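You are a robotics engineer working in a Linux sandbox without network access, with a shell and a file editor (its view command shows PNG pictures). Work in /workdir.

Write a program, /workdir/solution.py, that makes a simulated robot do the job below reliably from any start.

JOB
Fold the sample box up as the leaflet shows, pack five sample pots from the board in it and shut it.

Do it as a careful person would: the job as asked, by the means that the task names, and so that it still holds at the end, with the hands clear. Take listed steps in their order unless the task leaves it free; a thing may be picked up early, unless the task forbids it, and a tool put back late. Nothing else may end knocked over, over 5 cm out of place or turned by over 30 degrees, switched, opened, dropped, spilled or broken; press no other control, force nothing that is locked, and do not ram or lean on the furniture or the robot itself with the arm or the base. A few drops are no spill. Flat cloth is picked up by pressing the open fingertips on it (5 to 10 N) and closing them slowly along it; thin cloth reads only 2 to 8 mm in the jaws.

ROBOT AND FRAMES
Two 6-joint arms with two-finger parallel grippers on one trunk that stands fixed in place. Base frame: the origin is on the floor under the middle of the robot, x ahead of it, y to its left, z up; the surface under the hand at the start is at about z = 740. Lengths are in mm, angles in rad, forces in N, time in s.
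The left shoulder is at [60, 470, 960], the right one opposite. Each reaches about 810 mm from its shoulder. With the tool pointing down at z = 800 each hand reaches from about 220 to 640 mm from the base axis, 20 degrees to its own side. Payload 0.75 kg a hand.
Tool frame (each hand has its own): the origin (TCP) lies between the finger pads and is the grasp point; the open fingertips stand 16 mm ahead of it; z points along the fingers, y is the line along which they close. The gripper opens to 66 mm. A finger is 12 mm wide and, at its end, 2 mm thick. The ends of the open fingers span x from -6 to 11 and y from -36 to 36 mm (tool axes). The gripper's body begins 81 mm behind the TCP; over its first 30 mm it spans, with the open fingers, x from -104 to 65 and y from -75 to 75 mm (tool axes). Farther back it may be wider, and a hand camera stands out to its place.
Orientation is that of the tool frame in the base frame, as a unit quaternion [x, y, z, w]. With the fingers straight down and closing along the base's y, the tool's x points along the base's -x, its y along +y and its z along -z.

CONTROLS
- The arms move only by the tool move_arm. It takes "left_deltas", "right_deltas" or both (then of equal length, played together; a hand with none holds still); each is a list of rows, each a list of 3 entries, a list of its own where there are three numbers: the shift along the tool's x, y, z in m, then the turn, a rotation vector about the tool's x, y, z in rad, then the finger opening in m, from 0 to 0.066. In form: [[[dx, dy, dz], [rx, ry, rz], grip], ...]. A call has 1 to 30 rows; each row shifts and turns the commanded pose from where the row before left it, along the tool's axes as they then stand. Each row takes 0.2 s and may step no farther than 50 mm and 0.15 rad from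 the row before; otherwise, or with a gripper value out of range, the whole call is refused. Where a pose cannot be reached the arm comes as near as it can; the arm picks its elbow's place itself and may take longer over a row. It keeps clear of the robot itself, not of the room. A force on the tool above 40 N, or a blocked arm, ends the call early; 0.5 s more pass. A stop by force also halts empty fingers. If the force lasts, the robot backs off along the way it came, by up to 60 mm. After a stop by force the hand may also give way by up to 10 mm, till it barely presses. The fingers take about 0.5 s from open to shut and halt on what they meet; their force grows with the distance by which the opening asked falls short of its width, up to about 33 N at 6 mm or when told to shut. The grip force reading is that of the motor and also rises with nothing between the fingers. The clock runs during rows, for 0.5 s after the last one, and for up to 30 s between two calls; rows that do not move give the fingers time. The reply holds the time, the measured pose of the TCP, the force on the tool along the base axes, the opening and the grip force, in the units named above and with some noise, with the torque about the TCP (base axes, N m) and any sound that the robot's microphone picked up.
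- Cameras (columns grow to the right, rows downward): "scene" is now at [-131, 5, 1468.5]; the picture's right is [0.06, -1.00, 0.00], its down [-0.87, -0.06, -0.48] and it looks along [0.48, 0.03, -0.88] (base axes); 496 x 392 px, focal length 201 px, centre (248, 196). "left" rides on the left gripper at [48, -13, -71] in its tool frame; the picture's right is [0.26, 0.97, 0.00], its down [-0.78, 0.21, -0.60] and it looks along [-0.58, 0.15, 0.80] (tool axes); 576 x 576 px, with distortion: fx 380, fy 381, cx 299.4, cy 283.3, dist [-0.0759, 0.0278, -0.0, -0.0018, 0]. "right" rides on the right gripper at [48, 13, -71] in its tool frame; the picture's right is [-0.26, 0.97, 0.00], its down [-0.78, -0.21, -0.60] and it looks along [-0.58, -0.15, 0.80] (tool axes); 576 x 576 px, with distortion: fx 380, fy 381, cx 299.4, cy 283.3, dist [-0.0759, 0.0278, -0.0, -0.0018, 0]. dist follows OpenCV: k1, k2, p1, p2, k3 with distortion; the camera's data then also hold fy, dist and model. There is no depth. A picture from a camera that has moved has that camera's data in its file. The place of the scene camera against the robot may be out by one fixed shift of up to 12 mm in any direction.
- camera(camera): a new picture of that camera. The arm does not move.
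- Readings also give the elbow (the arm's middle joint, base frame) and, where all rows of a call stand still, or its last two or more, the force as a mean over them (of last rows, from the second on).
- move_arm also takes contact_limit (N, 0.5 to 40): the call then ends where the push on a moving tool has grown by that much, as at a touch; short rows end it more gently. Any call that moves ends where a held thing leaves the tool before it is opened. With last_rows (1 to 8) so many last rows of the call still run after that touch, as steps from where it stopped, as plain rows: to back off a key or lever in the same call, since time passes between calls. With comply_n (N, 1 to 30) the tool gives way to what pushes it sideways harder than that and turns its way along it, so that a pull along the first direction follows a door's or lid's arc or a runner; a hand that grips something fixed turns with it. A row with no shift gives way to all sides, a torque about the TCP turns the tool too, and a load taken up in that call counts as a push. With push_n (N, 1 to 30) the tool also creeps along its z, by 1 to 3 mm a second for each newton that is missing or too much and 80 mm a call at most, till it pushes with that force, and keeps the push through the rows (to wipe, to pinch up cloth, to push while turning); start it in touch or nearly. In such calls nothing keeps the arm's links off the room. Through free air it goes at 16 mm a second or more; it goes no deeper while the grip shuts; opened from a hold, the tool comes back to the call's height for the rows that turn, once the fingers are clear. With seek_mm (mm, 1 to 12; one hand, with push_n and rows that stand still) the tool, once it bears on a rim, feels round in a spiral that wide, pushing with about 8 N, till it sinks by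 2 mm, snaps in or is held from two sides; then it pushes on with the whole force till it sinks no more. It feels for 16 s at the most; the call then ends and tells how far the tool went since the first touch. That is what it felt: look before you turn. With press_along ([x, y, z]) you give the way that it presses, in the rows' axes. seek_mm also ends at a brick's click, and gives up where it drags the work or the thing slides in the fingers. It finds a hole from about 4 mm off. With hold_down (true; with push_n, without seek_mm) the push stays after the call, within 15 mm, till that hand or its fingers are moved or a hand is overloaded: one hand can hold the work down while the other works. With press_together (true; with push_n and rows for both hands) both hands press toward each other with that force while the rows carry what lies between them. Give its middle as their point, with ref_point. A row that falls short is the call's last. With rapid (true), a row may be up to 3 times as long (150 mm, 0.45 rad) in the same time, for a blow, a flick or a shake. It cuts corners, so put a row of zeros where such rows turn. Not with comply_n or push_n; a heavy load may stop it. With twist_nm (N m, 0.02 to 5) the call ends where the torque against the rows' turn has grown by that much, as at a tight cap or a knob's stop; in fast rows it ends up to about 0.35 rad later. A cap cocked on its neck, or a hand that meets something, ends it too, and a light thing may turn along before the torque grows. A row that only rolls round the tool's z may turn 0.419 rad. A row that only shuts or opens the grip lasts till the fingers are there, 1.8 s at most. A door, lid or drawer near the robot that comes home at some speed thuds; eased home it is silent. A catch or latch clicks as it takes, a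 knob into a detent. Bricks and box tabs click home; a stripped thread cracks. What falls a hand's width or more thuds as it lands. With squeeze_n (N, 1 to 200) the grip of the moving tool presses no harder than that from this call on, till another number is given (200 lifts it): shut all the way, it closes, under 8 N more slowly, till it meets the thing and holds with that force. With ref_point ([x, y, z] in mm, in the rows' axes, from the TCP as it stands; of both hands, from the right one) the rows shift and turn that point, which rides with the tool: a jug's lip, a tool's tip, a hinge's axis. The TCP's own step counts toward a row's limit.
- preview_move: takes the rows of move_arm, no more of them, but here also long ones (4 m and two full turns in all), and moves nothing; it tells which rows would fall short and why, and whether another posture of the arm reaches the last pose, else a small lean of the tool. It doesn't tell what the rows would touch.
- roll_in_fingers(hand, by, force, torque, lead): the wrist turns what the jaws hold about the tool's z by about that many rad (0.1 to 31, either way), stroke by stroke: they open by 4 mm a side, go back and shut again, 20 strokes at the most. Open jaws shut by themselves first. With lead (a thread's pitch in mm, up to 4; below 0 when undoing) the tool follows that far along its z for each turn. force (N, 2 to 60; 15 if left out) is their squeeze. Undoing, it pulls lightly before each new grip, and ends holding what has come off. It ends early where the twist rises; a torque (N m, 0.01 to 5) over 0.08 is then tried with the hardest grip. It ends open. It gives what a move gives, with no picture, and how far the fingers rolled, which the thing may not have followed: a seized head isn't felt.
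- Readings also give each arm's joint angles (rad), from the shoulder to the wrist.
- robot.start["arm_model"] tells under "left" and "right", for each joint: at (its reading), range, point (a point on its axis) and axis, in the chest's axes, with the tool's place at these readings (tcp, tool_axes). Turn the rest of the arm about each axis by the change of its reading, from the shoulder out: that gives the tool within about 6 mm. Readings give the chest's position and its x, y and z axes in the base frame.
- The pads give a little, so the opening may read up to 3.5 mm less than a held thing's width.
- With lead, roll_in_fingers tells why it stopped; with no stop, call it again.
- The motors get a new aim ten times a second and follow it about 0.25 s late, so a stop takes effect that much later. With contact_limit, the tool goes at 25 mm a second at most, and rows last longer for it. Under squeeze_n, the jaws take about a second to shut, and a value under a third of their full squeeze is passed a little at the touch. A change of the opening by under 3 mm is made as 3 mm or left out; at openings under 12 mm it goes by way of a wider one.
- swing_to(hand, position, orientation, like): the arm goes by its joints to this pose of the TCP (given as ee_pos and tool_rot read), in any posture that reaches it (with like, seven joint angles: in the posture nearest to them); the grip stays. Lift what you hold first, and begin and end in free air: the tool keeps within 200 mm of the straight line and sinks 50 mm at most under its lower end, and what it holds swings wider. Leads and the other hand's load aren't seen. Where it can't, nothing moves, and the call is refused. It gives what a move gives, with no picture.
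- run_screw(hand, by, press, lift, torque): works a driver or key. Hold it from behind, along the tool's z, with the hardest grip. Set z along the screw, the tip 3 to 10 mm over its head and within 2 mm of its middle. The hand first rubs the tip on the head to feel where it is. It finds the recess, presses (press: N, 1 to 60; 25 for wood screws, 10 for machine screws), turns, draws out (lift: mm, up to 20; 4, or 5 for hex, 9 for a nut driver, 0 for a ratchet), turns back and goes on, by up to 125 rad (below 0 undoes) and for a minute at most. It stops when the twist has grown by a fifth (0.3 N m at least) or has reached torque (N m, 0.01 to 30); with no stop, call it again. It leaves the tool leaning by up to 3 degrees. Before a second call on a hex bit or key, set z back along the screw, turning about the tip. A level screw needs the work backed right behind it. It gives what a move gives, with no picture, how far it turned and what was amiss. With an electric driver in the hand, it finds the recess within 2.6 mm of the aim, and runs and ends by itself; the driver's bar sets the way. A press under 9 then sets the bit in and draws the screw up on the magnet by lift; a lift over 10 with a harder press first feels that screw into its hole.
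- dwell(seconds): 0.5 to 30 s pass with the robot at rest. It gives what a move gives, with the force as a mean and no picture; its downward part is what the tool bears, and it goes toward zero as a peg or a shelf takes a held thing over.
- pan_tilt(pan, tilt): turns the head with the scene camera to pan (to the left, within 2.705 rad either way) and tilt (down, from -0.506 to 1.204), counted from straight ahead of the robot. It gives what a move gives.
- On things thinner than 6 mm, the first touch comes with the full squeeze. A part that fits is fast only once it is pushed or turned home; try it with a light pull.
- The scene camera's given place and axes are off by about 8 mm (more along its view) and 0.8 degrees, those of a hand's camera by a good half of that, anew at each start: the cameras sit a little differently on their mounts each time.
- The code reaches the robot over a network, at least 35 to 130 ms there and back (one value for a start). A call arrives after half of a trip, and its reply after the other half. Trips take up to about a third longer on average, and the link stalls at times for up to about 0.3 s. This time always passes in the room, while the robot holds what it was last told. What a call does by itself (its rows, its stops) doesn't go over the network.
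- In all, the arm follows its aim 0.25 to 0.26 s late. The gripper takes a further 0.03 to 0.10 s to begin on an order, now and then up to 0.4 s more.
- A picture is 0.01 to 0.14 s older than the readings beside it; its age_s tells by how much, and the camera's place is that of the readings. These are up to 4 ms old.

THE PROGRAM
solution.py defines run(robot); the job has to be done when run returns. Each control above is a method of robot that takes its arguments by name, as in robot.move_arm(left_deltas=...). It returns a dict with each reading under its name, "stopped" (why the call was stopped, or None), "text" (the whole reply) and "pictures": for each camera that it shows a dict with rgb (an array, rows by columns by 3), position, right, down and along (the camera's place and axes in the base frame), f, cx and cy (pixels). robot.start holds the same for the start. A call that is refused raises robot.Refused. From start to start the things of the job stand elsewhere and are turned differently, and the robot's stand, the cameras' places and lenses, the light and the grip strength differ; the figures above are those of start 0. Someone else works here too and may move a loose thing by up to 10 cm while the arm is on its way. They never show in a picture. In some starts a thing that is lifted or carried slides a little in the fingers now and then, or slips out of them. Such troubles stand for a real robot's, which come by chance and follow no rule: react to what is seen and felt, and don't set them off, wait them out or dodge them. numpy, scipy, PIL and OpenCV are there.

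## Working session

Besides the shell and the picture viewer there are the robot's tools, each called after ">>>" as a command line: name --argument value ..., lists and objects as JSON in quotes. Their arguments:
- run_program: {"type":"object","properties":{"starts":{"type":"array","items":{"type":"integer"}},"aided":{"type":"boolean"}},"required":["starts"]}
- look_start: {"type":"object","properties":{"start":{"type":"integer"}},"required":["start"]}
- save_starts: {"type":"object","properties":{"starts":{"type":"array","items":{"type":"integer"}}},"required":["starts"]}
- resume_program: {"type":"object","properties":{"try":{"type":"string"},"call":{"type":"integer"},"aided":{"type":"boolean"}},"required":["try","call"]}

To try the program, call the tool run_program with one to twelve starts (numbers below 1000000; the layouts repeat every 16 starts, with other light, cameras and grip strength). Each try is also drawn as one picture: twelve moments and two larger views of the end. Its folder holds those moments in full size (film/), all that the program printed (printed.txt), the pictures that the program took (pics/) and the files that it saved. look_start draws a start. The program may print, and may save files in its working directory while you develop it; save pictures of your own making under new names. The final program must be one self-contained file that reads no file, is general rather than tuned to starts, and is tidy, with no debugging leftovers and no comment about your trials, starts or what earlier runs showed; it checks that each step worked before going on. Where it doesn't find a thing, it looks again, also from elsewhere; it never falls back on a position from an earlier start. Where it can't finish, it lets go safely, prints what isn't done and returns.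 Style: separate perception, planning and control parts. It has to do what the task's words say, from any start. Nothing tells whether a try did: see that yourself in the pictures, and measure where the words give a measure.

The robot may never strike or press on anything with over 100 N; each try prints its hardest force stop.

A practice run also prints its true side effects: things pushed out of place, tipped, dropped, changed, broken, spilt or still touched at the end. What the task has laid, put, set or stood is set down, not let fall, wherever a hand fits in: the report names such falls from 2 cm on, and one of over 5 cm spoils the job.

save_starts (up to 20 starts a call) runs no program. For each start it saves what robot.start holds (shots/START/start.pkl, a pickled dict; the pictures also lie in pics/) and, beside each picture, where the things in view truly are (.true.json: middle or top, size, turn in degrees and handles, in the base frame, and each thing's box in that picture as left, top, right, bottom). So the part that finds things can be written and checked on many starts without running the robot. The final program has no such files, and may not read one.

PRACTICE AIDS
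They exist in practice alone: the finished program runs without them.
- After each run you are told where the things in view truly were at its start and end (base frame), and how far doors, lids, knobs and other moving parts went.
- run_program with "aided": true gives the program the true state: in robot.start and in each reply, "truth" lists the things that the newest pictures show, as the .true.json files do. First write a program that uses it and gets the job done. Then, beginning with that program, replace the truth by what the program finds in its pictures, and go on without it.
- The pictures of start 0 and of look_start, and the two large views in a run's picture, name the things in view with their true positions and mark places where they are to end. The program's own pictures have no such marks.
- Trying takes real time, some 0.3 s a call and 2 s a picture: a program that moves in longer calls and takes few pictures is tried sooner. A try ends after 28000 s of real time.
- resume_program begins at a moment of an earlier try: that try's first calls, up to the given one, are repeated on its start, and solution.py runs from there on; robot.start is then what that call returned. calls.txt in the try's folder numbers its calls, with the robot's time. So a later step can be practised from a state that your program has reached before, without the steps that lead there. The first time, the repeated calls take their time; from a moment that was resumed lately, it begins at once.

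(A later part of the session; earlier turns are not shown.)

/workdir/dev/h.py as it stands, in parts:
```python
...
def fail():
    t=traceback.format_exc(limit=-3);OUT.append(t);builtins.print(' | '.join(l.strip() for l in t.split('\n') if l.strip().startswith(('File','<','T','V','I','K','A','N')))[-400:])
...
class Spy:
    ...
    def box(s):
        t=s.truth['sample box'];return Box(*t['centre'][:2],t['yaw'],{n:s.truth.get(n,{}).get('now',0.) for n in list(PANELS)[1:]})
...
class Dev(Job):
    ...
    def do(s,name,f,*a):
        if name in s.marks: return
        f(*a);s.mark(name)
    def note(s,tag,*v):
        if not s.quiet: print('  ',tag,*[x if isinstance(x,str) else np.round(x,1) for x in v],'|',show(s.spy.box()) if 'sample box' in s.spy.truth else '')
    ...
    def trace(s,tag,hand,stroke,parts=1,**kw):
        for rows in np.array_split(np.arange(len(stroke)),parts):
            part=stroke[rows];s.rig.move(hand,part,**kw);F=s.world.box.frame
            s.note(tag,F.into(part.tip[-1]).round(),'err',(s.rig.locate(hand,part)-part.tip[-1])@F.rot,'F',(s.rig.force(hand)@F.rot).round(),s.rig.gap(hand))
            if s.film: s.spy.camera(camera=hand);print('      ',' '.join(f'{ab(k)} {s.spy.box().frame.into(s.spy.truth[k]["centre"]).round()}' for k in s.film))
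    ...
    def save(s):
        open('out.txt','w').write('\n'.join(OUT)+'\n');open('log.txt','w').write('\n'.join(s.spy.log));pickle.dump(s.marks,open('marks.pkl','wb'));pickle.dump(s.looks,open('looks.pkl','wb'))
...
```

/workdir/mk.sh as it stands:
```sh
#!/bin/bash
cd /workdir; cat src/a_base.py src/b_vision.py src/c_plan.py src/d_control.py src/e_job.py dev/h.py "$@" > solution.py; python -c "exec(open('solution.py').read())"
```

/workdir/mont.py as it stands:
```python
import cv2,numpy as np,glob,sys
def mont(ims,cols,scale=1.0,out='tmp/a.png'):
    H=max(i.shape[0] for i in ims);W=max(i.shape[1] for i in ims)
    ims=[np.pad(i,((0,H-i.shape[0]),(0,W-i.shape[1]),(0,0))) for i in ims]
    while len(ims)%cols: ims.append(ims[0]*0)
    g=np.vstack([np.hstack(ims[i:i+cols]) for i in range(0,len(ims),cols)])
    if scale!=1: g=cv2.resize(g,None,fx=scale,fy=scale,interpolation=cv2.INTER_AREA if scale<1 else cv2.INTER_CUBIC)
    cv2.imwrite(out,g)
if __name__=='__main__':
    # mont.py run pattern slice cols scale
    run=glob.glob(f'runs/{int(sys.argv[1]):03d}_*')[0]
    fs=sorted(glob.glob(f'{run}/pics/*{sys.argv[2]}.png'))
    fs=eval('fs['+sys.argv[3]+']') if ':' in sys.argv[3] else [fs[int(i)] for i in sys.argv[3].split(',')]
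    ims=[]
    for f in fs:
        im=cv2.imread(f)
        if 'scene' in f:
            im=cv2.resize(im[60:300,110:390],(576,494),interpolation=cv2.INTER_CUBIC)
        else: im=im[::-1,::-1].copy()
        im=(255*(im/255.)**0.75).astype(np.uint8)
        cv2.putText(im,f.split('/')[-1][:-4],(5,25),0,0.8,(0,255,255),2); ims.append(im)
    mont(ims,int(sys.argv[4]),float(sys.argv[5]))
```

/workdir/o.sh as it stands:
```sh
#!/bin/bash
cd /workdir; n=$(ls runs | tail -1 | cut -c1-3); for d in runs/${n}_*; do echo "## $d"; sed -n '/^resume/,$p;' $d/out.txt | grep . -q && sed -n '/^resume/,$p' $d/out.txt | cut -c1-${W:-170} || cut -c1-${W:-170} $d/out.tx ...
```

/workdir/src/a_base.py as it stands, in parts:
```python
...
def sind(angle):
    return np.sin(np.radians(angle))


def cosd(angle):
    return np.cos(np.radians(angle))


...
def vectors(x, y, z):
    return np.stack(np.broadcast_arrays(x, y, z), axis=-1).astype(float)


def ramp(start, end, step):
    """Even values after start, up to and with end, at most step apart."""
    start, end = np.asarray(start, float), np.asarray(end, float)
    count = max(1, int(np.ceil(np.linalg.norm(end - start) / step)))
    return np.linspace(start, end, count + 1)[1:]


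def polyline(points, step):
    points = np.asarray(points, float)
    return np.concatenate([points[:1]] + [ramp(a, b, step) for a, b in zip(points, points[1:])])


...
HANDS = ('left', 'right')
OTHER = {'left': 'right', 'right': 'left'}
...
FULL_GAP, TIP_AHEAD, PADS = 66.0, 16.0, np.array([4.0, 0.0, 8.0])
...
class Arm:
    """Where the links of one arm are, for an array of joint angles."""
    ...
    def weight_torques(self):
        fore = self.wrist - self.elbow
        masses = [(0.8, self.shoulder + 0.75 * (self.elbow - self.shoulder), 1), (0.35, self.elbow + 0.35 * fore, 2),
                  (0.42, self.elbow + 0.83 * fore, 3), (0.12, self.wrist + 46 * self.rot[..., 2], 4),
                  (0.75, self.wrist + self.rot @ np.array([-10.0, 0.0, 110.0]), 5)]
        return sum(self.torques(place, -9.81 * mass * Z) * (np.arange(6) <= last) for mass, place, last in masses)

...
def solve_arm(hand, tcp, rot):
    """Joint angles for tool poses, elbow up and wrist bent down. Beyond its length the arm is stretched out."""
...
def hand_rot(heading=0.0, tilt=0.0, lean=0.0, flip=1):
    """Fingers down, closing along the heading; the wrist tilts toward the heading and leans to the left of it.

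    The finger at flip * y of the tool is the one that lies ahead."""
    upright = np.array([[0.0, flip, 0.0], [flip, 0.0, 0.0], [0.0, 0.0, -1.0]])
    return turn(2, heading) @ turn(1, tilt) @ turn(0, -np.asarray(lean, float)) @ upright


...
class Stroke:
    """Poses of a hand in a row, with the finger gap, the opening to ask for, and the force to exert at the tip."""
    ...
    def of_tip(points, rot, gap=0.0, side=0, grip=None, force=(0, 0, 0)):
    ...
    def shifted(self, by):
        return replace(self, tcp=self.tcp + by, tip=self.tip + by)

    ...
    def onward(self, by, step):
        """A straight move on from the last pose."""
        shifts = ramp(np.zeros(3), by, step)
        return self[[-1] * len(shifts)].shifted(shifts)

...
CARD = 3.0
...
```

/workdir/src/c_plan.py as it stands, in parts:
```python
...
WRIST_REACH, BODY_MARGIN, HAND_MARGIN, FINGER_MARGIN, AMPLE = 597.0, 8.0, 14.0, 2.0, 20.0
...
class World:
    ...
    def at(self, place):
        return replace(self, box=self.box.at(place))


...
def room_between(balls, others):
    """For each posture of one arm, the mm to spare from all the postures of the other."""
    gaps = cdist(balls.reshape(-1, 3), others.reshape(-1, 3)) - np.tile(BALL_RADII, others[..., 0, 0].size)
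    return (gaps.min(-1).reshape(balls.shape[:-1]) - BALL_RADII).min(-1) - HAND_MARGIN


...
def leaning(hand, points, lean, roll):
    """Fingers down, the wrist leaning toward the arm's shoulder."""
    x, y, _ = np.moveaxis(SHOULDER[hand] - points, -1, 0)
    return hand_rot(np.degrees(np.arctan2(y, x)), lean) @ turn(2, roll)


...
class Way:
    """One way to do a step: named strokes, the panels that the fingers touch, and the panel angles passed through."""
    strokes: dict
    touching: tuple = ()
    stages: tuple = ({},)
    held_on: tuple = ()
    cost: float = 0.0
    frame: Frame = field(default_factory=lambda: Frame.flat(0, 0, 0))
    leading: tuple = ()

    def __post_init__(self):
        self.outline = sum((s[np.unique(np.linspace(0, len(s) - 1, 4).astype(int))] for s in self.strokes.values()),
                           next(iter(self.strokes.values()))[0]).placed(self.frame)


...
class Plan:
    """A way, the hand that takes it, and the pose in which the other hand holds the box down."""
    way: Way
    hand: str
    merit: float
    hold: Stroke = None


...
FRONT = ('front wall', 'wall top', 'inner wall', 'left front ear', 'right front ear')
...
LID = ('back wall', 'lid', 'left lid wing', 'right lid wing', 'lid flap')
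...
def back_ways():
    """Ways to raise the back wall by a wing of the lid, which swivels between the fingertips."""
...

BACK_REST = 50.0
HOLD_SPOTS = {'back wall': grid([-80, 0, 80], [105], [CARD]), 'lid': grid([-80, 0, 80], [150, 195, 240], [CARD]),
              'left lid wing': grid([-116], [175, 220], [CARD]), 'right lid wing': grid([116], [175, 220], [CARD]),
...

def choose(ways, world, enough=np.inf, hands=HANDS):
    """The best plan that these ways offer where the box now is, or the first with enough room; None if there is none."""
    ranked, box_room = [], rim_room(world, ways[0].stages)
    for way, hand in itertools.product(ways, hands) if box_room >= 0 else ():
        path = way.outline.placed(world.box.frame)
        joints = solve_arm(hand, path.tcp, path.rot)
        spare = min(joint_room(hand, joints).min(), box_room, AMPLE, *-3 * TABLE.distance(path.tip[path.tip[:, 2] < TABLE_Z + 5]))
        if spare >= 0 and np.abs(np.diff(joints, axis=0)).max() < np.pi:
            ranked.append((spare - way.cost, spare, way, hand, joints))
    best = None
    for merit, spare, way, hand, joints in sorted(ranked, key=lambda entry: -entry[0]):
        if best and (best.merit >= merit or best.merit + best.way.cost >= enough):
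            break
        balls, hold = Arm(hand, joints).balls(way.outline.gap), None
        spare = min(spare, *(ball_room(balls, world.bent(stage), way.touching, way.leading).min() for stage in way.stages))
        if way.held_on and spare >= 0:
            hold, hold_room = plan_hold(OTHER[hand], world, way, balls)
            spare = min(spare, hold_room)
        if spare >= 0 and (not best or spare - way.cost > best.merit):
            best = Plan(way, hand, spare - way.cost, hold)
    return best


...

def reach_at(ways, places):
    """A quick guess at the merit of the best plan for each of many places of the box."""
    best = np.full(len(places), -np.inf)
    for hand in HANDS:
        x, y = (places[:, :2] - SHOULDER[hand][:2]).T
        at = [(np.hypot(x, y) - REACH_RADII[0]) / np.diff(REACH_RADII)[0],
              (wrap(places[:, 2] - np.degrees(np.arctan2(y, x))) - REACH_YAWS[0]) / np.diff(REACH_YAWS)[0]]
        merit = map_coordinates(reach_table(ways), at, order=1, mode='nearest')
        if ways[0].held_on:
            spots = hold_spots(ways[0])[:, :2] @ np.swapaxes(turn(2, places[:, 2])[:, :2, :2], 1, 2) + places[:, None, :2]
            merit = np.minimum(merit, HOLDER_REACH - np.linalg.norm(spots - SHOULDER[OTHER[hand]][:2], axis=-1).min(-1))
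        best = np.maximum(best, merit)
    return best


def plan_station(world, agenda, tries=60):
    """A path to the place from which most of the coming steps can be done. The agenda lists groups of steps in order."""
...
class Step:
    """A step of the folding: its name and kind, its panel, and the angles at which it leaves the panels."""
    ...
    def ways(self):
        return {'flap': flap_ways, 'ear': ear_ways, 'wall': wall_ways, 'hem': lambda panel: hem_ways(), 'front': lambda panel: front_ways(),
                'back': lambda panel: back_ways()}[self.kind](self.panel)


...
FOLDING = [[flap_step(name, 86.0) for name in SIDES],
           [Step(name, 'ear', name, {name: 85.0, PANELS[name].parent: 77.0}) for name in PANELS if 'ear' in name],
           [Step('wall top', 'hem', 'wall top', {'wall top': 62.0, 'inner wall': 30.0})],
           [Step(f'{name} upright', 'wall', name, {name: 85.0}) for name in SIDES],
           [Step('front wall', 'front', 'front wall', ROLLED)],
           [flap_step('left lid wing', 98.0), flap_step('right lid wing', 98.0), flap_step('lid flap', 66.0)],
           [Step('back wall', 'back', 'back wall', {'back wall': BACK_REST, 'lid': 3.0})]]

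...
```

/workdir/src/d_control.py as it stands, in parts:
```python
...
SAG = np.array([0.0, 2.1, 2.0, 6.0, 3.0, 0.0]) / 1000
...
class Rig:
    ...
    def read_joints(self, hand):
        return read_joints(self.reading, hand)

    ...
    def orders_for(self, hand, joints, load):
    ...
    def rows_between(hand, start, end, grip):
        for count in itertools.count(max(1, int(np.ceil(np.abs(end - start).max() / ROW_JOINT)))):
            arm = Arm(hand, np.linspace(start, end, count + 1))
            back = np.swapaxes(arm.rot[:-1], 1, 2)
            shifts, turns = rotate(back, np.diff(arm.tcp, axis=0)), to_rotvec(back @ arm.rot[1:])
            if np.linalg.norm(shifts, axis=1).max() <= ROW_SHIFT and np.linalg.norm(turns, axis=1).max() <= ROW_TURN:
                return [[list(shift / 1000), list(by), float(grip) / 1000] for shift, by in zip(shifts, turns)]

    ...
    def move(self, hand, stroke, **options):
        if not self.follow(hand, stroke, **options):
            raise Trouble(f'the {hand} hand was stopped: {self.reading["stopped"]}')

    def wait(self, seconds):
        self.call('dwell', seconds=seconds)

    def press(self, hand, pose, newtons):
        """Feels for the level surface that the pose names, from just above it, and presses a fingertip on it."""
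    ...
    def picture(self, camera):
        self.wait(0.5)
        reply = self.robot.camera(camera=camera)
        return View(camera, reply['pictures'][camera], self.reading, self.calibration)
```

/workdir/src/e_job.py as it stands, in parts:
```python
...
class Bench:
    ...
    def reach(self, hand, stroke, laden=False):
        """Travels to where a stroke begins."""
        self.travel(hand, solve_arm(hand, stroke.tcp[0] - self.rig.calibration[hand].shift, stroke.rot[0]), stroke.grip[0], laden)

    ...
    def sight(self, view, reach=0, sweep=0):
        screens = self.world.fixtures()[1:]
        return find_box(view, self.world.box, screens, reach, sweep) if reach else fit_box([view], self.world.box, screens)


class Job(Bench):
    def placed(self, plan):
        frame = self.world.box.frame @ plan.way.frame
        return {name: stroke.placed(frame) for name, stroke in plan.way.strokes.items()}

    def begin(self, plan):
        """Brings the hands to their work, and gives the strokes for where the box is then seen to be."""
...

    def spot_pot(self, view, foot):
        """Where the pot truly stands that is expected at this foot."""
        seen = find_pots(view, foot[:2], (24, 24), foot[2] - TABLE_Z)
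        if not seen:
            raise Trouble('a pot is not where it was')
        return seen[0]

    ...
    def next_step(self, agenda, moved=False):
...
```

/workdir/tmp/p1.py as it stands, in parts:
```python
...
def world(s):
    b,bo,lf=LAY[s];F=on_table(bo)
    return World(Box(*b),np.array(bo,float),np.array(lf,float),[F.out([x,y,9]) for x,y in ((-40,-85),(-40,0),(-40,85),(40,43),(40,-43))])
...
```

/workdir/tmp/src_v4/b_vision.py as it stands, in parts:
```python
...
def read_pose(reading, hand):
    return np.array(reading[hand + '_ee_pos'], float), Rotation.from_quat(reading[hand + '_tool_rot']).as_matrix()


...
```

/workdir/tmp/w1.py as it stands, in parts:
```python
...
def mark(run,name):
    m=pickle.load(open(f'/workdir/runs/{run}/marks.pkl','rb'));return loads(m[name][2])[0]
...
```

View /workdir/tmp/a.png

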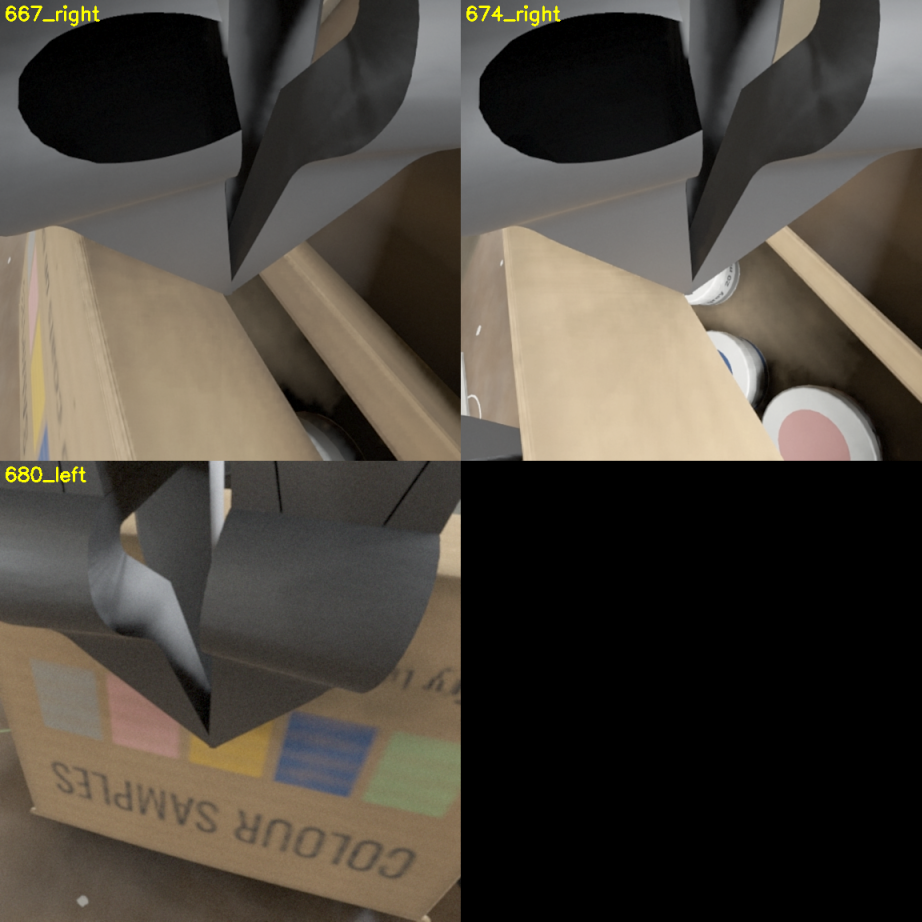

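```bash
cd /workdir && cp -r src tmp/src_v5 && python - <<'E'
import re
p='src/c_plan.py';s=open(p).read()
s=s.replace("""    leading: tuple = ()

    def __post_init__""","""    leading: tuple = ()
    partners: tuple = ()

    def __post_init__""")
s=s.replace('''    """A way, the hand that takes it, and the pose in which the other hand holds the box down."""
    way: Way
    hand: str
    merit: float
    hold: Stroke = None
''','''    """A way and the hand that takes it; for the other hand, a pose that holds the box down or a plan of its own."""
    way: Way
    hand: str
    merit: float
    hold: Stroke = None
    partner: 'Plan' = None
''')
s=s.replace('''BACK_REST = 50.0
''','''def lid_top(slope, along):
    """A point on the outside of the lid, so far from its hinge, while the back wall stands."""
    return vectors(0, 74 - along * cosd(slope) + CARD / 2 * sind(slope), 50.7 + along * sind(slope) + CARD / 2 * cosd(slope))


@functools.cache
def tuck_ways():
    """Ways for the hand in front: it keeps the box from sliding, then takes the lid by its edge and tucks the flap in."""
    ways = []
    for (tilt, gap, inmost), flip, lean in itertools.product(((-25, 35, 104), (-15, 40, 97)), (1, -1), (0, -15, 15, -28, 28)):
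        def fork(points, tilts=tilt):
            return Stroke.of_tip(points, hand_rot(90, tilts, lean, flip), gap, flip)

        edge = inmost + 26
        around = polyline([(0, -84, 38), (0, -102, 60), (0, -100, 125), lid_top(32, edge) + 20 * Z, lid_top(32, edge)], 12)
        pressed = fork(lid_top(np.array([7, 5, 3, 1, 0, -1, -2]), 128))
        strokes = {'descend': fork(polyline([(0, -92, 110), (0, -86, 38), (0, -77, 36)], 15), -38),
                   'take': fork(around, np.interp(range(len(around)), [3, 9], [-38, tilt])) + fork(lid_top(ramp(32, 25, 2), edge)),
                   'push': fork(lid_top(np.linspace(25, 21, 9), np.linspace(edge, inmost, 9))),
                   'tuck': fork(lid_top(ramp(21, 13, 2), inmost + np.array([0, 0, 1, 2]))),
                   'slip': fork(lid_top(np.linspace(12.5, 9, 6), np.linspace(inmost + 6, 128, 6))),
                   'press': pressed, 'leave': pressed.onward(20 * Z, 4) + pressed.shifted(20 * Z).onward(60 * Z, 20)}
        ways.append(Way(strokes, FRONT, ({'back wall': 90, 'lid': 65},), cost=abs(lean) / 5, leading=LID))
    return tuple(ways)


@functools.cache
def lid_ways():
    """Ways for the hand behind: one finger sweeps back wall and lid over, and the other ends as a stop behind the wall."""
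    ways, walls, slopes = [], ramp(40, 90, 5), ramp(90, 32, 4)
    rising = np.r_[vectors(0, [235, 225, 210], [100, 102, 105]), vectors(0, 74 + 170 * cosd(walls), CARD / 2 + 170 * sind(walls))]
    points = np.r_[rising, lid_top(slopes, np.interp(slopes, [32, 60, 90], [56, 110, 121]))]
    tilts = np.r_[np.full(len(rising), 20), np.interp(slopes, [32, 60], [36, 20])]
    gaps = np.r_[np.linspace(20, FULL_GAP, len(rising)), np.full(len(slopes), FULL_GAP)]
    behind = vectors(0, [79, 76, 74, 73.5], 40)
    _, across, up = (lid_top(32, 54) - behind).T
    for flip, lean in itertools.product((1, -1), (0, -15, 15, -28, 28)):
        sweep = Stroke.of_tip(points, hand_rot(90, tilts, lean, flip), gaps, -flip)
        stop = Stroke.of_tip(behind, hand_rot(90, np.degrees(np.arctan2(up, -across)), lean, flip), np.hypot(across, up), flip)
        strokes = {'descend': sweep[[0] * 5].shifted(vectors(0, 0, np.linspace(100, 0, 5))), 'sweep': sweep + stop,
                   'leave': stop.onward(12 * Y, 4) + stop.shifted(12 * Y).onward(70 * Z, 18)}
        ways.append(Way(strokes, (), ({}, {'back wall': 90}, SHUT), cost=abs(lean) / 5, leading=LID, partners=tuck_ways()))
    return tuple(ways)


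SHUT = dict.fromkeys(LID, 90.0)
BACK_REST = 50.0
''')
s=s.replace('''    best = None
    for merit, spare, way, hand, joints in sorted''','''    best, partners = None, {}
    for merit, spare, way, hand, joints in sorted''')
s=s.replace('''        if spare >= 0 and (not best or spare - way.cost > best.merit):
            best = Plan(way, hand, spare - way.cost, hold)
''','''        if way.partners and spare >= 0:
            if hand not in partners:
                partners[hand] = choose(way.partners, world, enough, [OTHER[hand]])
            spare = min(spare, partner_room(partners[hand], world, Arm(hand, joints[-5]).balls(FULL_GAP)))
        if spare >= 0 and (not best or spare - way.cost > best.merit):
            best = Plan(way, hand, spare - way.cost, hold, partners.get(hand))
''')
s=s.replace('''def choose(ways''','''def partner_room(plan, world, others):
    """The mm that the hand with this plan has to spare, from the other arm as well."""
    if plan is None:
        return -np.inf
    path = plan.way.outline.placed(world.box.frame)
    balls = Arm(plan.hand, solve_arm(plan.hand, path.tcp, path.rot)).balls(path.gap)
    return min(plan.merit + plan.way.cost, room_between(balls, others).min() + HAND_MARGIN / 2)


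def choose(ways''')
s=s.replace('''def reach_at(ways, places):
    """A quick guess at the merit of the best plan for each of many places of the box."""
    best = np.full(len(places), -np.inf)
    for hand in HANDS:''','''def reach_at(ways, places, hands=HANDS):
    """A quick guess at the merit of the best plan for each of many places of the box."""
    best = np.full(len(places), -np.inf)
    for hand in hands:''')
s=s.replace('''        best = np.maximum(best, merit)
    return best
''','''        if ways[0].partners:
            merit = np.minimum(merit, reach_at(ways[0].partners, places, [OTHER[hand]]))
        best = np.maximum(best, merit)
    return best
''')
s=s.replace("""'back': lambda panel: back_ways()}""","""'back': lambda panel: back_ways(), 'lid': lambda panel: lid_ways()}""")
s=s.replace("""{'back wall': BACK_REST, 'lid': 3.0})]]""","""{'back wall': BACK_REST, 'lid': 3.0})],
           [Step('lid', 'lid', 'lid', SHUT)]]""")
open(p,'w').write(s)
p='src/e_job.py';s=open(p).read()
s=s.replace('''    def spot_pot(self''','''    def fold_lid(self, plan, step):
        rig, back, front = self.rig, plan.hand, plan.partner.hand
        tuck = self.begin(plan.partner)
        self.trace('stop', front, tuck['descend'])
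        self.reach(back, self.placed(plan)['descend'])
        self.world.box, share = self.sight(rig.picture(back))
        sweep = self.placed(plan)
        self.trace('sweep', back, sweep['descend'] + sweep['sweep'], 3)
        self.extra.update(tuck=tuck, sweep=sweep, front=front, back=back)

    def spot_pot(self''')
open(p,'w').write(s)
E
cat > dev/x5.py <<'E'
def run(robot):
    j=Dev(robot);j.cheat=True;rig=j.rig;e=j.extra
    def first():
        t=time.time();plan,step=j.next_step(FOLDING[-1:]);print(plan.hand,plan.merit,plan.way.cost,plan.partner.merit,plan.partner.way.cost);j.mark('before lid');j.fold_lid(plan,step)
    try:
        j.do('swept',first);t,front,back=e['tuck'],e['front'],e['back']
        j.trace('take',front,t['take']);j.mark('backed')
        j.trace('push',front,t['push'],3);rig.picture(front)
        j.trace('tuck',front,t['tuck'],2);j.mark('in')
        j.trace('slip',front,t['slip'],2)
        j.trace('press',front,t['press'],4);rig.picture(front);j.mark('shut')
        rig.wait(5)
        j.trace('off',front,t['leave'],4);rig.wait(5);j.note('after');rig.picture(front)
        j.trace('off',back,e['sweep']['leave'],2);rig.wait(10);j.note('after');rig.picture(back)
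        print([j.spy.truth[k]['now'] for k in ('back wall','lid','lid flap')])
    except Exception: fail()
    finally: j.save()
E
./mk.sh dev/x5.py && cat > tmp/l2.py <<'E'
exec(open('tmp/w1.py').read())
w=mark('074_start7','pot 28')['world'];t=time.time()
print=builtins.print
print(choose(lid_ways(),w));p=plan_station(w,FOLDING[-1:]);print(p[-1],time.time()-t)
pl=choose(lid_ways(),w.at(p[-1]));print(pl.hand,pl.merit,pl.way.cost,pl.partner.merit,pl.partner.way.cost)
E
python tmp/l2.py
```

```text
None
[342.  159.9 -16.2] 1.1629996299743652
left 15.479467132389534 0.0 12.479467132389534 3.0
```

>>> resume_program --try "074_start7" --call 563 --aided true

```text
start 7: the program ran to its end; ended at 1485 s after 53 calls; force stops 0; side effects: sample box lid is still touched; picture: runs/081_start7/film.png
truly, at the start (base frame, mm): sample box middle [404.0, 277.0, 741.0], turned -96.0 degrees; sample pot middle [378.0, 3.0, 761.0], turned -148.0 degrees; sample box inside top [405.0, 277.0, 743.0], turned -96.0 degrees; sample pot middle [453.0, -127.0, 761.0], turned -97.0 degrees; sample pot middle [453.0, -37.0, 761.0], turned -114.0 degrees; sample pot middle [528.0, -77.0, 761.0], turned -80.0 degrees; sample pot middle [378.0, -87.0, 761.0], turned -131.0 degrees; sample box front wall middle [305.0, 288.0, 741.0], turned to -0.0 degrees (shut 90.0, open 0.0); sample box wall top middle [278.0, 291.0, 741.0], turned to -0.0 degrees (shut 90.0, open 0.0); sample box right side middle [389.0, 151.0, 741.0], turned to 0.0 degrees (shut 90.0, open 0.0); sample box inner wall middle [251.0, 294.0, 741.0], turned to -0.0 degrees (shut 90.0, open 0.0); sample box right front ear middle [290.0, 163.0, 741.0], turned to -0.0 degrees (shut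 90.0, open 0.0); sample box back wall middle [502.0, 266.0, 741.0], turned to -0.0 degrees (shut 90.0, open 0.0); sample box left side middle [418.0, 402.0, 741.0], turned to 0.0 degrees (shut 90.0, open 0.0); sample box left front ear middle [318.0, 413.0, 741.0], turned to -0.0 degrees (shut 90.0, open 0.0); sample box right back ear middle [487.0, 140.0, 741.0], turned to 0.0 degrees (shut 90.0, open 0.0)
truly, at the end (base frame, mm): sample box middle [341.0, 158.0, 741.0], turned -18.0 degrees; sample pot middle [300.0, 199.0, 755.0], turned 131.0 degrees; sample box inside top [342.0, 160.0, 743.0], turned -18.0 degrees; sample pot middle [398.0, 171.0, 755.0], turned -44.0 degrees; sample pot middle [335.0, 161.0, 755.0], turned 72.0 degrees; sample pot middle [284.0, 153.0, 755.0], turned -104.0 degrees; sample pot middle [379.0, 122.0, 755.0], turned -114.0 degrees; sample box lid middle [362.0, 225.0, 846.0], turned to 55.5 degrees (shut 90.0, open 0.0); sample box lid flap middle [347.0, 178.0, 911.0], turned to 57.3 degrees (shut 90.0, open 0.0); sample box right lid wing middle [446.0, 179.0, 841.0], turned to 99.0 degrees (shut 90.0, open 0.0); sample box wall top middle [319.0, 91.0, 790.0], turned to 90.9 degrees (shut 90.0, open 0.0); sample box left lid wing middle [264.0, 237.0, 841.0], turned to 90.0 degrees (shut 90.0, open 0.0); sample box back wall middle [368.0, 241.0, 763.0], turned to 59.7 degrees (shut 90.0, open 0.0); sample box inner wall middle [320.0, 94.0, 766.0], turned to 88.2 degrees (shut 90.0, open 0.0); sample box front wall middle [318.0, 88.0, 766.0], turned to 89.4 degrees (shut 90.0, open 0.0); sample box right back ear middle [434.0, 204.0, 766.0], turned to 87.3 degrees (shut 90.0, open 0.0)
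truly, parts that move: sample box front wall turns from 90 (shut) to 0 (open) degrees: -0 at the start, -0 to 90.5 on the way, 89.4 at the end; sample box wall top turns from 90 (shut) to 0 (open) degrees: -0 at the start, -0 to 91 on the way, 90.9 at the end; sample box right side turns from 90 (shut) to 0 (open) degrees: 0 at the start, 0 to 89.4 on the way, 89.3 at the end; sample box inner wall turns from 90 (shut) to 0 (open) degrees: -0 at the start, -0 to 88.2 on the way, 88.2 at the end; sample box right front ear turns from 90 (shut) to 0 (open) degrees: -0 at the start, -0 to 90.5 on the way, 89.6 at the end; sample box back wall turns from 90 (shut) to 0 (open) degrees: -0 at the start, -0 to 90.5 on the way, 59.7 at the end; sample box left side turns from 90 (shut) to 0 (open) degrees: 0 at the start, 0 to 89.7 on the way, 89.7 at the end; sample box left front ear turns from 90 (shut) to 0 (open) degrees: -0 at the start, -0 to -0 on the way, -0 at the end
```

```bash
cd /workdir && ./o.sh; python mont.py 81 "t" -4: 2 0.7
```

```text
## runs/081_start7
resume pot 28 1385.9 1385.9
   station [342.  159.9 -16.2] | 344,231,-27 RS:89 RFE:90 RBE:86 FW:89 WT:91 IW:88 BW:43 RLW:99 LF:63 LS:90 LFE:90 LBE:87 LLW:90
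   fit 566 l 0 0.70 [-1.6  1.6  0.6] RS:+4
   held 1.9 | 342,232,-27 
   fit 573 l 54 0.69 [-2.3  1.7  0.8] RFE:-4 LF:-5 LFE:-4
left 18.44905225200546 0.0 15.449052252005458 3.0
== before lid call 573 t 1402 343,163,-18 
   fit 578 r 0 0.70 [-0.3 -0.1  0.7] WT:-5 LLW:-4
   stop [ -0. -77.  36.] err [-1.2 -1.4 -2.7] F [-3. -4.  2.] 34.2 | 343,163,-18 
   fit 582 l 0 0.70 [-4.1  4.8  0.3] RBE:-3 LF:+5
   sweep [  0. 146. 156.] err [-1.7  0.9 -1.1] F [ 0.  1. -4.] 47.4 | 343,163,-18 LID:3
   sweep [ -0.  25. 150.] err [2.6 1.2 3.2] F [1. 0. 2.] 65.9 | 343,164,-18 BW:90 LID:26
   sweep [ 0. 74. 40.] err [-1.1 -0.4  1.2] F [-0.  2.  3.] 59.5 | 343,164,-18 RBE:90 LID:56 LBE:90
== swept call 585 t 1434 343,164,-18 
   take [  5. -47. 107.] err [-2.3  0.8 -0.1] F [ 3. 10. -1.] 34.6 | 343,164,-18 LID:65 LF:68
== backed call 586 t 1439 343,164,-18 
   push [  5. -42. 102.] err [-1.5 -0.7  0.3] F [-1. -9.  1.] 34.6 | 343,163,-18 LF:71
   push [  5. -34.  96.] err [-1.1 -1.4 -0.6] F [ -2. -10.   2.] 34.6 | 343,163,-18 LID:70 LF:87
   push [  5. -26.  89.] err [-1.  -1.7 -0.9] F [ -3. -13.   2.] 34.9 | 343,163,-18 BW:86 LID:75 LF:100
   tuck [  5. -29.  83.] err [-1.  -2.1 -5.2] F [2. 5. 2.] 34.9 | 343,163,-18 LID:80 LF:97
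   tuck [  5. -32.  76.] err [-0.9  0.  -0.6] F [3. 9. 1.] 35.2 | 343,163,-18 BW:88 LF:96
== in call 593 t 1445 343,163,-18 
   STOP 594 move_arm stopped in row 3 (right hand): the held thing left the tool; the commanded pose is now the
   slip [  5. -44.  75.] err [-1.4  4.8 14.6] F [ 2.  7. -0.] 34.6 | 342,161,-18 LID:76 LF:82
   slip [  5. -56.  72.] err [-1.   5.4 13.6] F [ 2.  9. -2.] 34.6 | 342,161,-18 LF:68
   press [  5. -57.  63.] err [-0.7  4.5 15.1] F [1. 1. 2.] 34.6 | 342,161,-18 BW:89 LID:79
   press [  5. -57.  54.] err [-0.5  5.4 15.4] F [1. 1. 4.] 34.6 | 342,161,-18 LID:82 LF:59
   press [  5. -57.  50.] err [-0.3  5.6 18.8] F [-1. -3.  7.] 34.6 | 342,161,-18 LF:57
   press [  5. -57.  48.] err [-0.2  5.9 21. ] F [ 0. -6. 10.] 34.6 | 342,161,-18 
== shut call 603 t 1454 342,161,-18 
   off [  5. -57.  56.] err [-0.3  5.  13.8] F [ 2.  8. -2.] 34.6 | 342,161,-18 
   off [  5. -57.  64.] err [-0.2  3.7 12.8] F [ 0.  3. -2.] 34.6 | 342,161,-18 LID:79
   off [  5. -57.  88.] err [ 0.5  5.1 14.9] F [ 1.  2. -3.] 34.6 | 342,161,-18 BW:87 LID:71
   off [  5. -57. 128.] err [-0.6  2.8 12.9] F [ 0. -0. -3.] 34.2 | 341,159,-18 BW:84 LID:64
   after | 341,159,-18 
   off [-0. 86. 58.] err [-0.6 -0.1  3.2] F [ 1.  0. -3.] 59.2 | 341,158,-18 RBE:88 BW:72 LID:58 LBE:88
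   off [ -0.  86. 110.] err [ 1.5 -0.5  3.6] F [-0. -0. -3.] 59.2 | 341,158,-18 BW:60 LID:56
   after | 341,158,-18 
[59.7, 55.5, 57.3]
```

View /workdir/tmp/a.png

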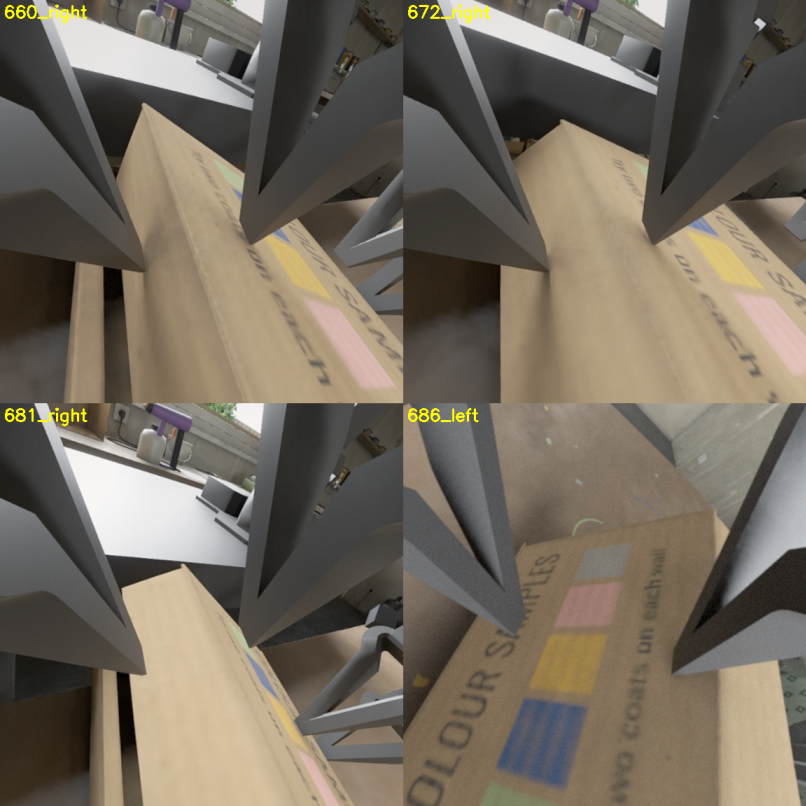

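```bash
cd /workdir && grep -h "STOP" runs/*/out.txt | cut -c1-140 | sed 's/STOP [0-9]*//; s/row [0-9]*/row N/' | sort | uniq -c | sort -rn | head; grep -rh "commanded pose is now" runs/*/calls.txt runs/*/printed.txt runs/*/out.txt 2>/dev/null | awk '{print length($0)" "$0}' | sort -rn | head -3 | cut -c1-700; tail -22 runs/081_start7/log.txt; grep -n "" runs/081_start7/calls.txt | sed -n 590,598p | cut -c1-300
```

```text
      3     move_arm stopped in row N (left hand): the held thing left the tool; the commanded pose is now the 
      3     move_arm stopped in row N (left hand): the force on the tool passed its limit at 40 N (the readings
      1     move_arm stopped in row N (right hand): the held thing left the tool; the commanded pose is now the
      1     move_arm stopped in row N (left hand): the held thing left the tool; the commanded pose is now the measured one
      1     move_arm stopped in row N (left hand): the force on the tool passed its limit at 52 N (the readings
      1     move_arm stopped in row N (left hand): the force on the tool passed its limit at 48 N (the readings
      1     move_arm stopped in row N (left hand): the force on the tool passed its limit at 43 N (the readings
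      1     move_arm stopped in row N (left hand): the force on the tool passed its limit at 40 N (the readings are from after the stop); th
373 Traceback (most recent call last): | File "solution.py", line 1824, in fold_front | File "solution.py", line 1950, in trace | File "solution.py", line 1613, in move | <run_path>.Trouble: the left hand was stopped: stopped in row 2 (left hand): the force on the tool passed its limit at 52 N (the readings are from after the stop); the commanded pose is now the measured one
373 Traceback (most recent call last): | File "solution.py", line 1778, in fold_front | File "solution.py", line 1901, in trace | File "solution.py", line 1578, in move | <run_path>.Trouble: the left hand was stopped: stopped in row 3 (left hand): the force on the tool passed its limit at 40 N (the readings are from after the stop); the commanded pose is now the measured one
368 Traceback (most recent call last): | File "solution.py", line 1788, in prise | File "solution.py", line 1660, in press | File "solution.py", line 1652, in move | <run_path>.Trouble: the left hand was stopped: stopped in row 6 (left hand): the force on the tool passed its limit at 43 N (the readings are from after the stop); the commanded pose is now the measured one
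595 move_arm l [361.6 221.4 811. ] F[ 1.  1. -1.] g59.2 1
596 move_arm r [322.2 104.6 833.5] F[ 4.  6. -0.] g34.6 1
597 move_arm r [319.1  94.  830. ] F[ 5.  8. -2.] g34.6 3
598 move_arm r [318.6  91.9 822.7] F[1. 1. 2.] g34.6 2
599 move_arm r [318.8  92.2 814.1] F[1. 0. 4.] g34.6 2
600 move_arm r [319.   92.2 813. ] F[-2. -2.  7.] g34.6 2
601 move_arm r [319.1  92.5 812.9] F[-2. -6. 10.] g34.6 1
602 dwell  0
603 camera  0
604 dwell  0
605 move_arm r [318.9  91.7 813.8] F[ 4.  7. -2.] g34.6 2
606 move_arm r [318.7  90.4 820.9] F[ 1.  3. -2.] g34.6 2
607 move_arm r [320.1  91.6 846.8] F[ 2.  1. -3.] g34.6 2
608 move_arm r [318.8  89.8 884.8] F[ 0. -0. -3.] g34.2 2
609 dwell  0
610 dwell  0
611 camera  0
612 move_arm l [367.7 232.4 832.4] F[ 1. -0. -3.] g59.2 4
613 move_arm l [369.1 231.6 885.9] F[-0. -0. -3.] g59.2 3
614 dwell  0
615 dwell  0
616 camera  0590:590 1443.3 s dwell
591:591 1443.3 s camera
592:592 1444.3 s move_arm
593:593 1445.3 s move_arm
594:594 1446.8 s move_arm
595:595 1447.5 s move_arm
596:596 1448.3 s move_arm
597:597 1449.4 s move_arm
598:598 1450.4 s move_arm
```

```bash
cd /workdir && grep -A8 "^589 " runs/081_start7/log.txt; grep -l "left the tool" runs/*/out.txt; for r in $(grep -l "left the tool" runs/*/out.txt); do d=$(dirname $r); for n in $(grep "left the tool" $r | grep -o "STOP [0-9]*" | cut -c6-); do echo $d $n; grep -B2 -A3 "^$n " $d/log.txt; done; done 2>/dev/null | head -60
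```

```text
589 move_arm r [326.6 115.9 833.3] F[ -6. -12.   2.] g34.9 3
590 dwell  0
591 camera  0
592 move_arm r [325.6 113.1 822.2] F[4. 4. 2.] g34.9 2
593 move_arm r [325.  111.3 820.2] F[6. 7. 1.] g35.2 2
594 move_arm r [320.9 104.7 822.3] F[-0. -2.  0.] g34.6 3
595 move_arm l [361.6 221.4 811. ] F[ 1.  1. -1.] g59.2 1
596 move_arm r [322.2 104.6 833.5] F[ 4.  6. -0.] g34.6 1
597 move_arm r [319.1  94.  830. ] F[ 5.  8. -2.] g34.6 3
runs/047_start7/out.txt
runs/048_start7/out.txt
runs/062_start7/out.txt
runs/064_start7/out.txt
runs/081_start7/out.txt
runs/047_start7 258
256 move_arm l [448.2 396.7 806.2] F[-5. -0.  5.] g37.1 3
257 move_arm l [449.2 392.5 800.1] F[-3. -0.  4.] g34.2 3
258 move_arm l [448.9 393.2 792.5] F[-1.  0.  5.] g28.8 3
runs/048_start7 277
275 move_arm l [448.4 392.9 797.7] F[-4.  0.  4.] g33.3 3
276 move_arm l [449.1 393.1 790.5] F[ 2. -1.  4.] g29.4 3
277 move_arm l [447.6 393.7 784.2] F[-2. -2.  2.] g26.2 3
278 move_arm r [399.5  88.8 755.9] F[-0.  1. 18.] g0.0 1
279 move_arm l [447.6 394.  783.9] F[ 3. -1.  3.] g23.0 1
280 move_arm l [447.5 396.7 783.7] F[-2. -3. 10.] g17.6 3
runs/062_start7 288
286 move_arm l [449.2 428.1 769.2] F[-2. -2. 19.] g47.4 19
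287 dwell  0
288 move_arm l [449.2 429.3 772.6] F[-2.  0. 10.] g40.6 11
289 move_arm r [414.  105.1 755.5] F[ 1.  3. 17.] g0.0 1
290 move_arm l [446.8 451.9 758.7] F[4. 1. 1.] g65.3 10
291 move_arm l [446.6 446.5 756.2] F[-1. -2.  7.] g50.6 6
runs/064_start7 299
297 move_arm l [455.9 404.7 790. ] F[-3.  1.  3.] g35.2 3
298 move_arm l [456.8 404.4 783.3] F[-1.  2.  5.] g32.6 3
299 move_arm l [456.3 408.3 781.6] F[-3. -1.  3.] g23.7 3
300 move_arm r [414.5 104.8 755.8] F[ 4.  8. 13.] g0.0 1
301 move_arm l [456.4 408.1 781.7] F[-2.  1.  0.] g23.7 1
302 move_arm l [459.1 409.1 786.3] F[ 5. -1. -2.] g18.6 2
runs/081_start7 594
592 move_arm r [325.6 113.1 822.2] F[4. 4. 2.] g34.9 2
593 move_arm r [325.  111.3 820.2] F[6. 7. 1.] g35.2 2
594 move_arm r [320.9 104.7 822.3] F[-0. -2.  0.] g34.6 3
595 move_arm l [361.6 221.4 811. ] F[ 1.  1. -1.] g59.2 1
596 move_arm r [322.2 104.6 833.5] F[ 4.  6. -0.] g34.6 1
597 move_arm r [319.1  94.  830. ] F[ 5.  8. -2.] g34.6 3
```

```bash
cd /workdir && cat > dev/x6.py <<'E'
def run(robot):
    j=Dev(robot);j.cheat=True;rig=j.rig;e=j.extra
    def st(tag):
        r=j.spy.last;print(tag,*[f"{h[0]} {np.round(r[h+'_ee_pos'],1)} F{np.round(r[h+'_ft_force'])} order {Arm(h,rig.servo[h].ordered).tcp.round(1)}" for h in HANDS],r['stopped'])
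    try:
        t,front,back=e['tuck'],e['front'],e['back']
        j.spy.dwell(seconds=.5);st('before')
        s=t['slip'][:3];q=solve_arm(front,s.tcp-rig.calibration[front].shift,s.rot);o=rig.orders_for(front,q,0);rows=[]
        for x in o: rows+=rig.rows_between(front,rig.servo[front].ordered,x,35);rig.servo[front].ordered=x;print(Arm(front,x).tcp)
        r=j.spy.move_arm(right_deltas=rows);st('stop');print(r['text'][:600])
        j.spy.dwell(seconds=2);st('dwell')
        z=[[[0,0,0],[0,0,0],.035]]*4
        j.spy.move_arm(right_deltas=z);st('zero r')
        j.spy.move_arm(left_deltas=[[[0,0,0],[0,0,0],.059]]*4);st('zero l')
        R=read_pose(j.spy.last,'right')[1];up=lambda mm:[[list(R.T@Z*mm/1000),[0,0,0],.035]]*3
        j.spy.move_arm(right_deltas=up(10));st('up 30')
        j.spy.move_arm(right_deltas=up(10));st('up 30')
        j.spy.move_arm(right_deltas=up(-10));st('down 30')
        rig.reading=j.spy.last;p,R=read_pose(j.spy.last,'right')
        j.spy.swing_to(hand='right',position=p.tolist(),orientation=Rotation.from_matrix(R).as_quat().tolist());st('swing')
    except Exception: fail()
    finally: j.save()
E
./mk.sh dev/x6.py
```

```text
(no output)
```

>>> resume_program --try "081_start7" --call 593 --aided true

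```text
start 7: the program ran to its end; ended at 1457 s after 9 calls; force stops 0; side effects: sample box back is still touched; sample box lid is still touched; picture: runs/082_start7/film.png
truly, at the start (base frame, mm): sample box middle [404.0, 277.0, 741.0], turned -96.0 degrees; sample pot middle [378.0, 3.0, 761.0], turned -148.0 degrees; sample box inside top [405.0, 277.0, 743.0], turned -96.0 degrees; sample pot middle [453.0, -127.0, 761.0], turned -97.0 degrees; sample pot middle [453.0, -37.0, 761.0], turned -114.0 degrees; sample pot middle [528.0, -77.0, 761.0], turned -80.0 degrees; sample pot middle [378.0, -87.0, 761.0], turned -131.0 degrees; sample box front wall middle [305.0, 288.0, 741.0], turned to -0.0 degrees (shut 90.0, open 0.0); sample box wall top middle [278.0, 291.0, 741.0], turned to -0.0 degrees (shut 90.0, open 0.0); sample box right side middle [389.0, 151.0, 741.0], turned to 0.0 degrees (shut 90.0, open 0.0); sample box inner wall middle [251.0, 294.0, 741.0], turned to -0.0 degrees (shut 90.0, open 0.0); sample box right front ear middle [290.0, 163.0, 741.0], turned to -0.0 degrees (shut 90.0, open 0.0); sample box back wall middle [502.0, 266.0, 741.0], turned to -0.0 degrees (shut 90.0, open 0.0); sample box left side middle [418.0, 402.0, 741.0], turned to 0.0 degrees (shut 90.0, open 0.0); sample box left front ear middle [318.0, 413.0, 741.0], turned to -0.0 degrees (shut 90.0, open 0.0); sample box right back ear middle [487.0, 140.0, 741.0], turned to 0.0 degrees (shut 90.0, open 0.0)
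truly, at the end (base frame, mm): sample box middle [341.0, 160.0, 741.0], turned -18.0 degrees; sample pot middle [301.0, 201.0, 755.0], turned 131.0 degrees; sample box inside top [342.0, 162.0, 743.0], turned -18.0 degrees; sample pot middle [398.0, 172.0, 755.0], turned -44.0 degrees; sample pot middle [335.0, 162.0, 755.0], turned 72.0 degrees; sample pot middle [284.0, 154.0, 755.0], turned -104.0 degrees; sample pot middle [379.0, 124.0, 755.0], turned -114.0 degrees; sample box lid flap middle [323.0, 105.0, 847.0], turned to 67.5 degrees (shut 90.0, open 0.0); sample box back wall middle [365.0, 232.0, 766.0], turned to 85.7 degrees (shut 90.0, open 0.0); sample box lid middle [347.0, 177.0, 825.0], turned to 64.5 degrees (shut 90.0, open 0.0); sample box wall top middle [319.0, 92.0, 790.0], turned to 90.9 degrees (shut 90.0, open 0.0); sample box left back ear middle [293.0, 250.0, 766.0], turned to 89.3 degrees (shut 90.0, open 0.0); sample box right back ear middle [434.0, 205.0, 766.0], turned to 89.3 degrees (shut 90.0, open 0.0); sample box inner wall middle [321.0, 96.0, 766.0], turned to 88.2 degrees (shut 90.0, open 0.0); sample box front wall middle [318.0, 89.0, 766.0], turned to 89.4 degrees (shut 90.0, open 0.0); sample box left lid wing middle [251.0, 196.0, 810.0], turned to 90.0 degrees (shut 90.0, open 0.0)
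truly, parts that move: sample box front wall turns from 90 (shut) to 0 (open) degrees: -0 at the start, -0 to 89.4 on the way, 89.4 at the end; sample box wall top turns from 90 (shut) to 0 (open) degrees: -0 at the start, -0 to 91 on the way, 90.9 at the end; sample box right side turns from 90 (shut) to 0 (open) degrees: 0 at the start, 0 to 89.4 on the way, 89.3 at the end; sample box inner wall turns from 90 (shut) to 0 (open) degrees: -0 at the start, -0 to 88.2 on the way, 88.2 at the end; sample box right front ear turns from 90 (shut) to 0 (open) degrees: -0 at the start, -0 to 89.6 on the way, 89.6 at the end; sample box back wall turns from 90 (shut) to 0 (open) degrees: -0 at the start, -0 to 90.5 on the way, 85.7 at the end; sample box left side turns from 90 (shut) to 0 (open) degrees: 0 at the start, 0 to 89.7 on the way, 89.7 at the end; sample box left front ear turns from 90 (shut) to 0 (open) degrees: -0 at the start, -0 to -0 on the way, -0 at the end
```

```bash
cd /workdir && W=260 ./o.sh
```

```text
## runs/082_start7
resume in 1445.3 1445.3
before l [362.9 222.8 810.9] F[1. 1. 1.] order [363.6 219.9 812.6] r [324.6 110.9 820.3] F[ 5.  8. -1.] order [328.1 116.2 845.1] None
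[326.8 112.1 844.8]
[325.7 108.4 844. ]
[324.6 104.7 843. ]
stop l [361.3 221.1 810.8] F[ 1. -0. -0.] order [363.6 219.9 812.6] r [319.8 102.7 822.1] F[6. 8. 0.] order [324.6 104.7 843. ] None
time: 1447.5
left_ee_pos: [361.3, 221.1, 810.8]
left_tool_rot: [0.155, 0.918, -0.36, -0.056]
left_ft_force: [0.6, -0.4, -0.1]
left_torque: [0.04, -0.04, 0.01]
left_finger_gap: 59.2
left_grip_force: 0.0
left_joint angles: [0.337, 0.469, 0.0, 2.046, 1.012, 0.927, -0.761]
left_elbow: [237.9, 407.9, 1201.1]
right_ee_pos: [319.8, 102.7, 822.1]
right_tool_rot: [0.965, -0.099, -0.081, -0.228]
right_ft_force: [5.6, 8.5, 0.4]
right_torque: [-0.05, 0.05, 0.04]
right_finger_gap: 34.6
right_grip_force: 1.2
right_joint angles: [1.042, 0.915, 0.0, 0.986, 0.422, 0.92, -2.1]
right_elbow: [198.0, -232.9, 1096.
dwell l [360.9 221.1 810.5] F[ 0. -0.  1.] order [363.6 219.9 812.6] r [319.6 102.3 822. ] F[ 3.  8. -0.] order [324.6 104.7 843. ] None
zero r l [360.9 221.1 810.6] F[1. 0. 1.] order [363.6 219.9 812.6] r [319.4 101.9 822. ] F[ 4.  7. -2.] order [324.6 104.7 843. ] None
zero l l [360.7 221.1 810.5] F[1. 1. 1.] order [363.6 219.9 812.6] r [319.4 101.8 822.1] F[ 3.  7. -2.] order [324.6 104.7 843. ] None
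up 30 l [360.6 221.1 810.4] F[1. 0. 1.] order [363.6 219.9 812.6] r [317.2  98.5 843.2] F[ 1. -0. -3.] order [324.6 104.7 843. ] None
up 30 l [360.5 221.1 810.4] F[0. 1. 2.] order [363.6 219.9 812.6] r [317.4  98.3 871.6] F[-0.  1. -3.] order [324.6 104.7 843. ] None
down 30 l [360.5 221.1 810.3] F[ 1. -0.  2.] order [363.6 219.9 812.6] r [321.  102.4 867.3] F[0. 2. 1.] order [324.6 104.7 843. ] None
swing l [360.5 221.1 810.3] F[1. 1. 1.] order [363.6 219.9 812.6] r [320.8 101.5 862.8] F[-1. -2.  2.] order [324.6 104.7 843. ] None
```

```bash
cd /workdir && cat > dev/x6.py <<'E'
def run(robot):
    j=Dev(robot);j.cheat=True;rig=j.rig;e=j.extra
    def st(tag):
        r=j.spy.last;print(tag,*[f"{h[0]} {np.round(r[h+'_ee_pos'],1)} F{np.round(r[h+'_ft_force'])} order {Arm(h,rig.servo[h].ordered).tcp.round(1)}" for h in HANDS],(r['stopped'] or '')[:60])
    def shift(h,v,n=3,**k):
        R=read_pose(j.spy.last,h)[1];j.spy.move_arm(**{h+'_deltas':[[list(R.T@np.array(v)/1000/n),[0,0,0],0.]]*n},**k)
    try:
        P={'right':vectors(600,-250,740),'left':vectors(330,560,740)}
        S={h:Stroke.of_tip(P[h],leaning(h,P[h],15,0)) for h in HANDS}
        for h in HANDS:
            j.reach(h,S[h].shifted(70*Z));rig.move(h,S[h].shifted(70*Z).onward(-55*Z,20))
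            q=rig.joints(h);print('sag',h,Arm(h,q-SAG*Arm(h,q).weight_torques()).tcp-Arm(h,q).tcp)
        rig.press('right',S['right'],20);st('pressed')
        shift('left',[0,0,-40],8,contact_limit=8);st('stop');print(j.spy.last['stopped'])
        j.spy.dwell(seconds=1);st('dwell')
        shift('right',[0,0,0]);st('zero r')
        shift('right',[0,0,60]);st('up r 60');shift('left',[0,0,60]);st('up l 60')
        for h in HANDS:
            q=read_joints(j.spy.last,h);w=Arm(h,q).weight_torques();print('sag',h,Arm(h,q-SAG*w).tcp-Arm(h,q).tcp)
        shift('right',[0,0,-30]);st('down r 30');shift('left',[0,0,-30]);st('down l 30')
    except Exception: fail()
    finally: j.save()
E
./mk.sh dev/x6.py
```

```text
(no output)
```

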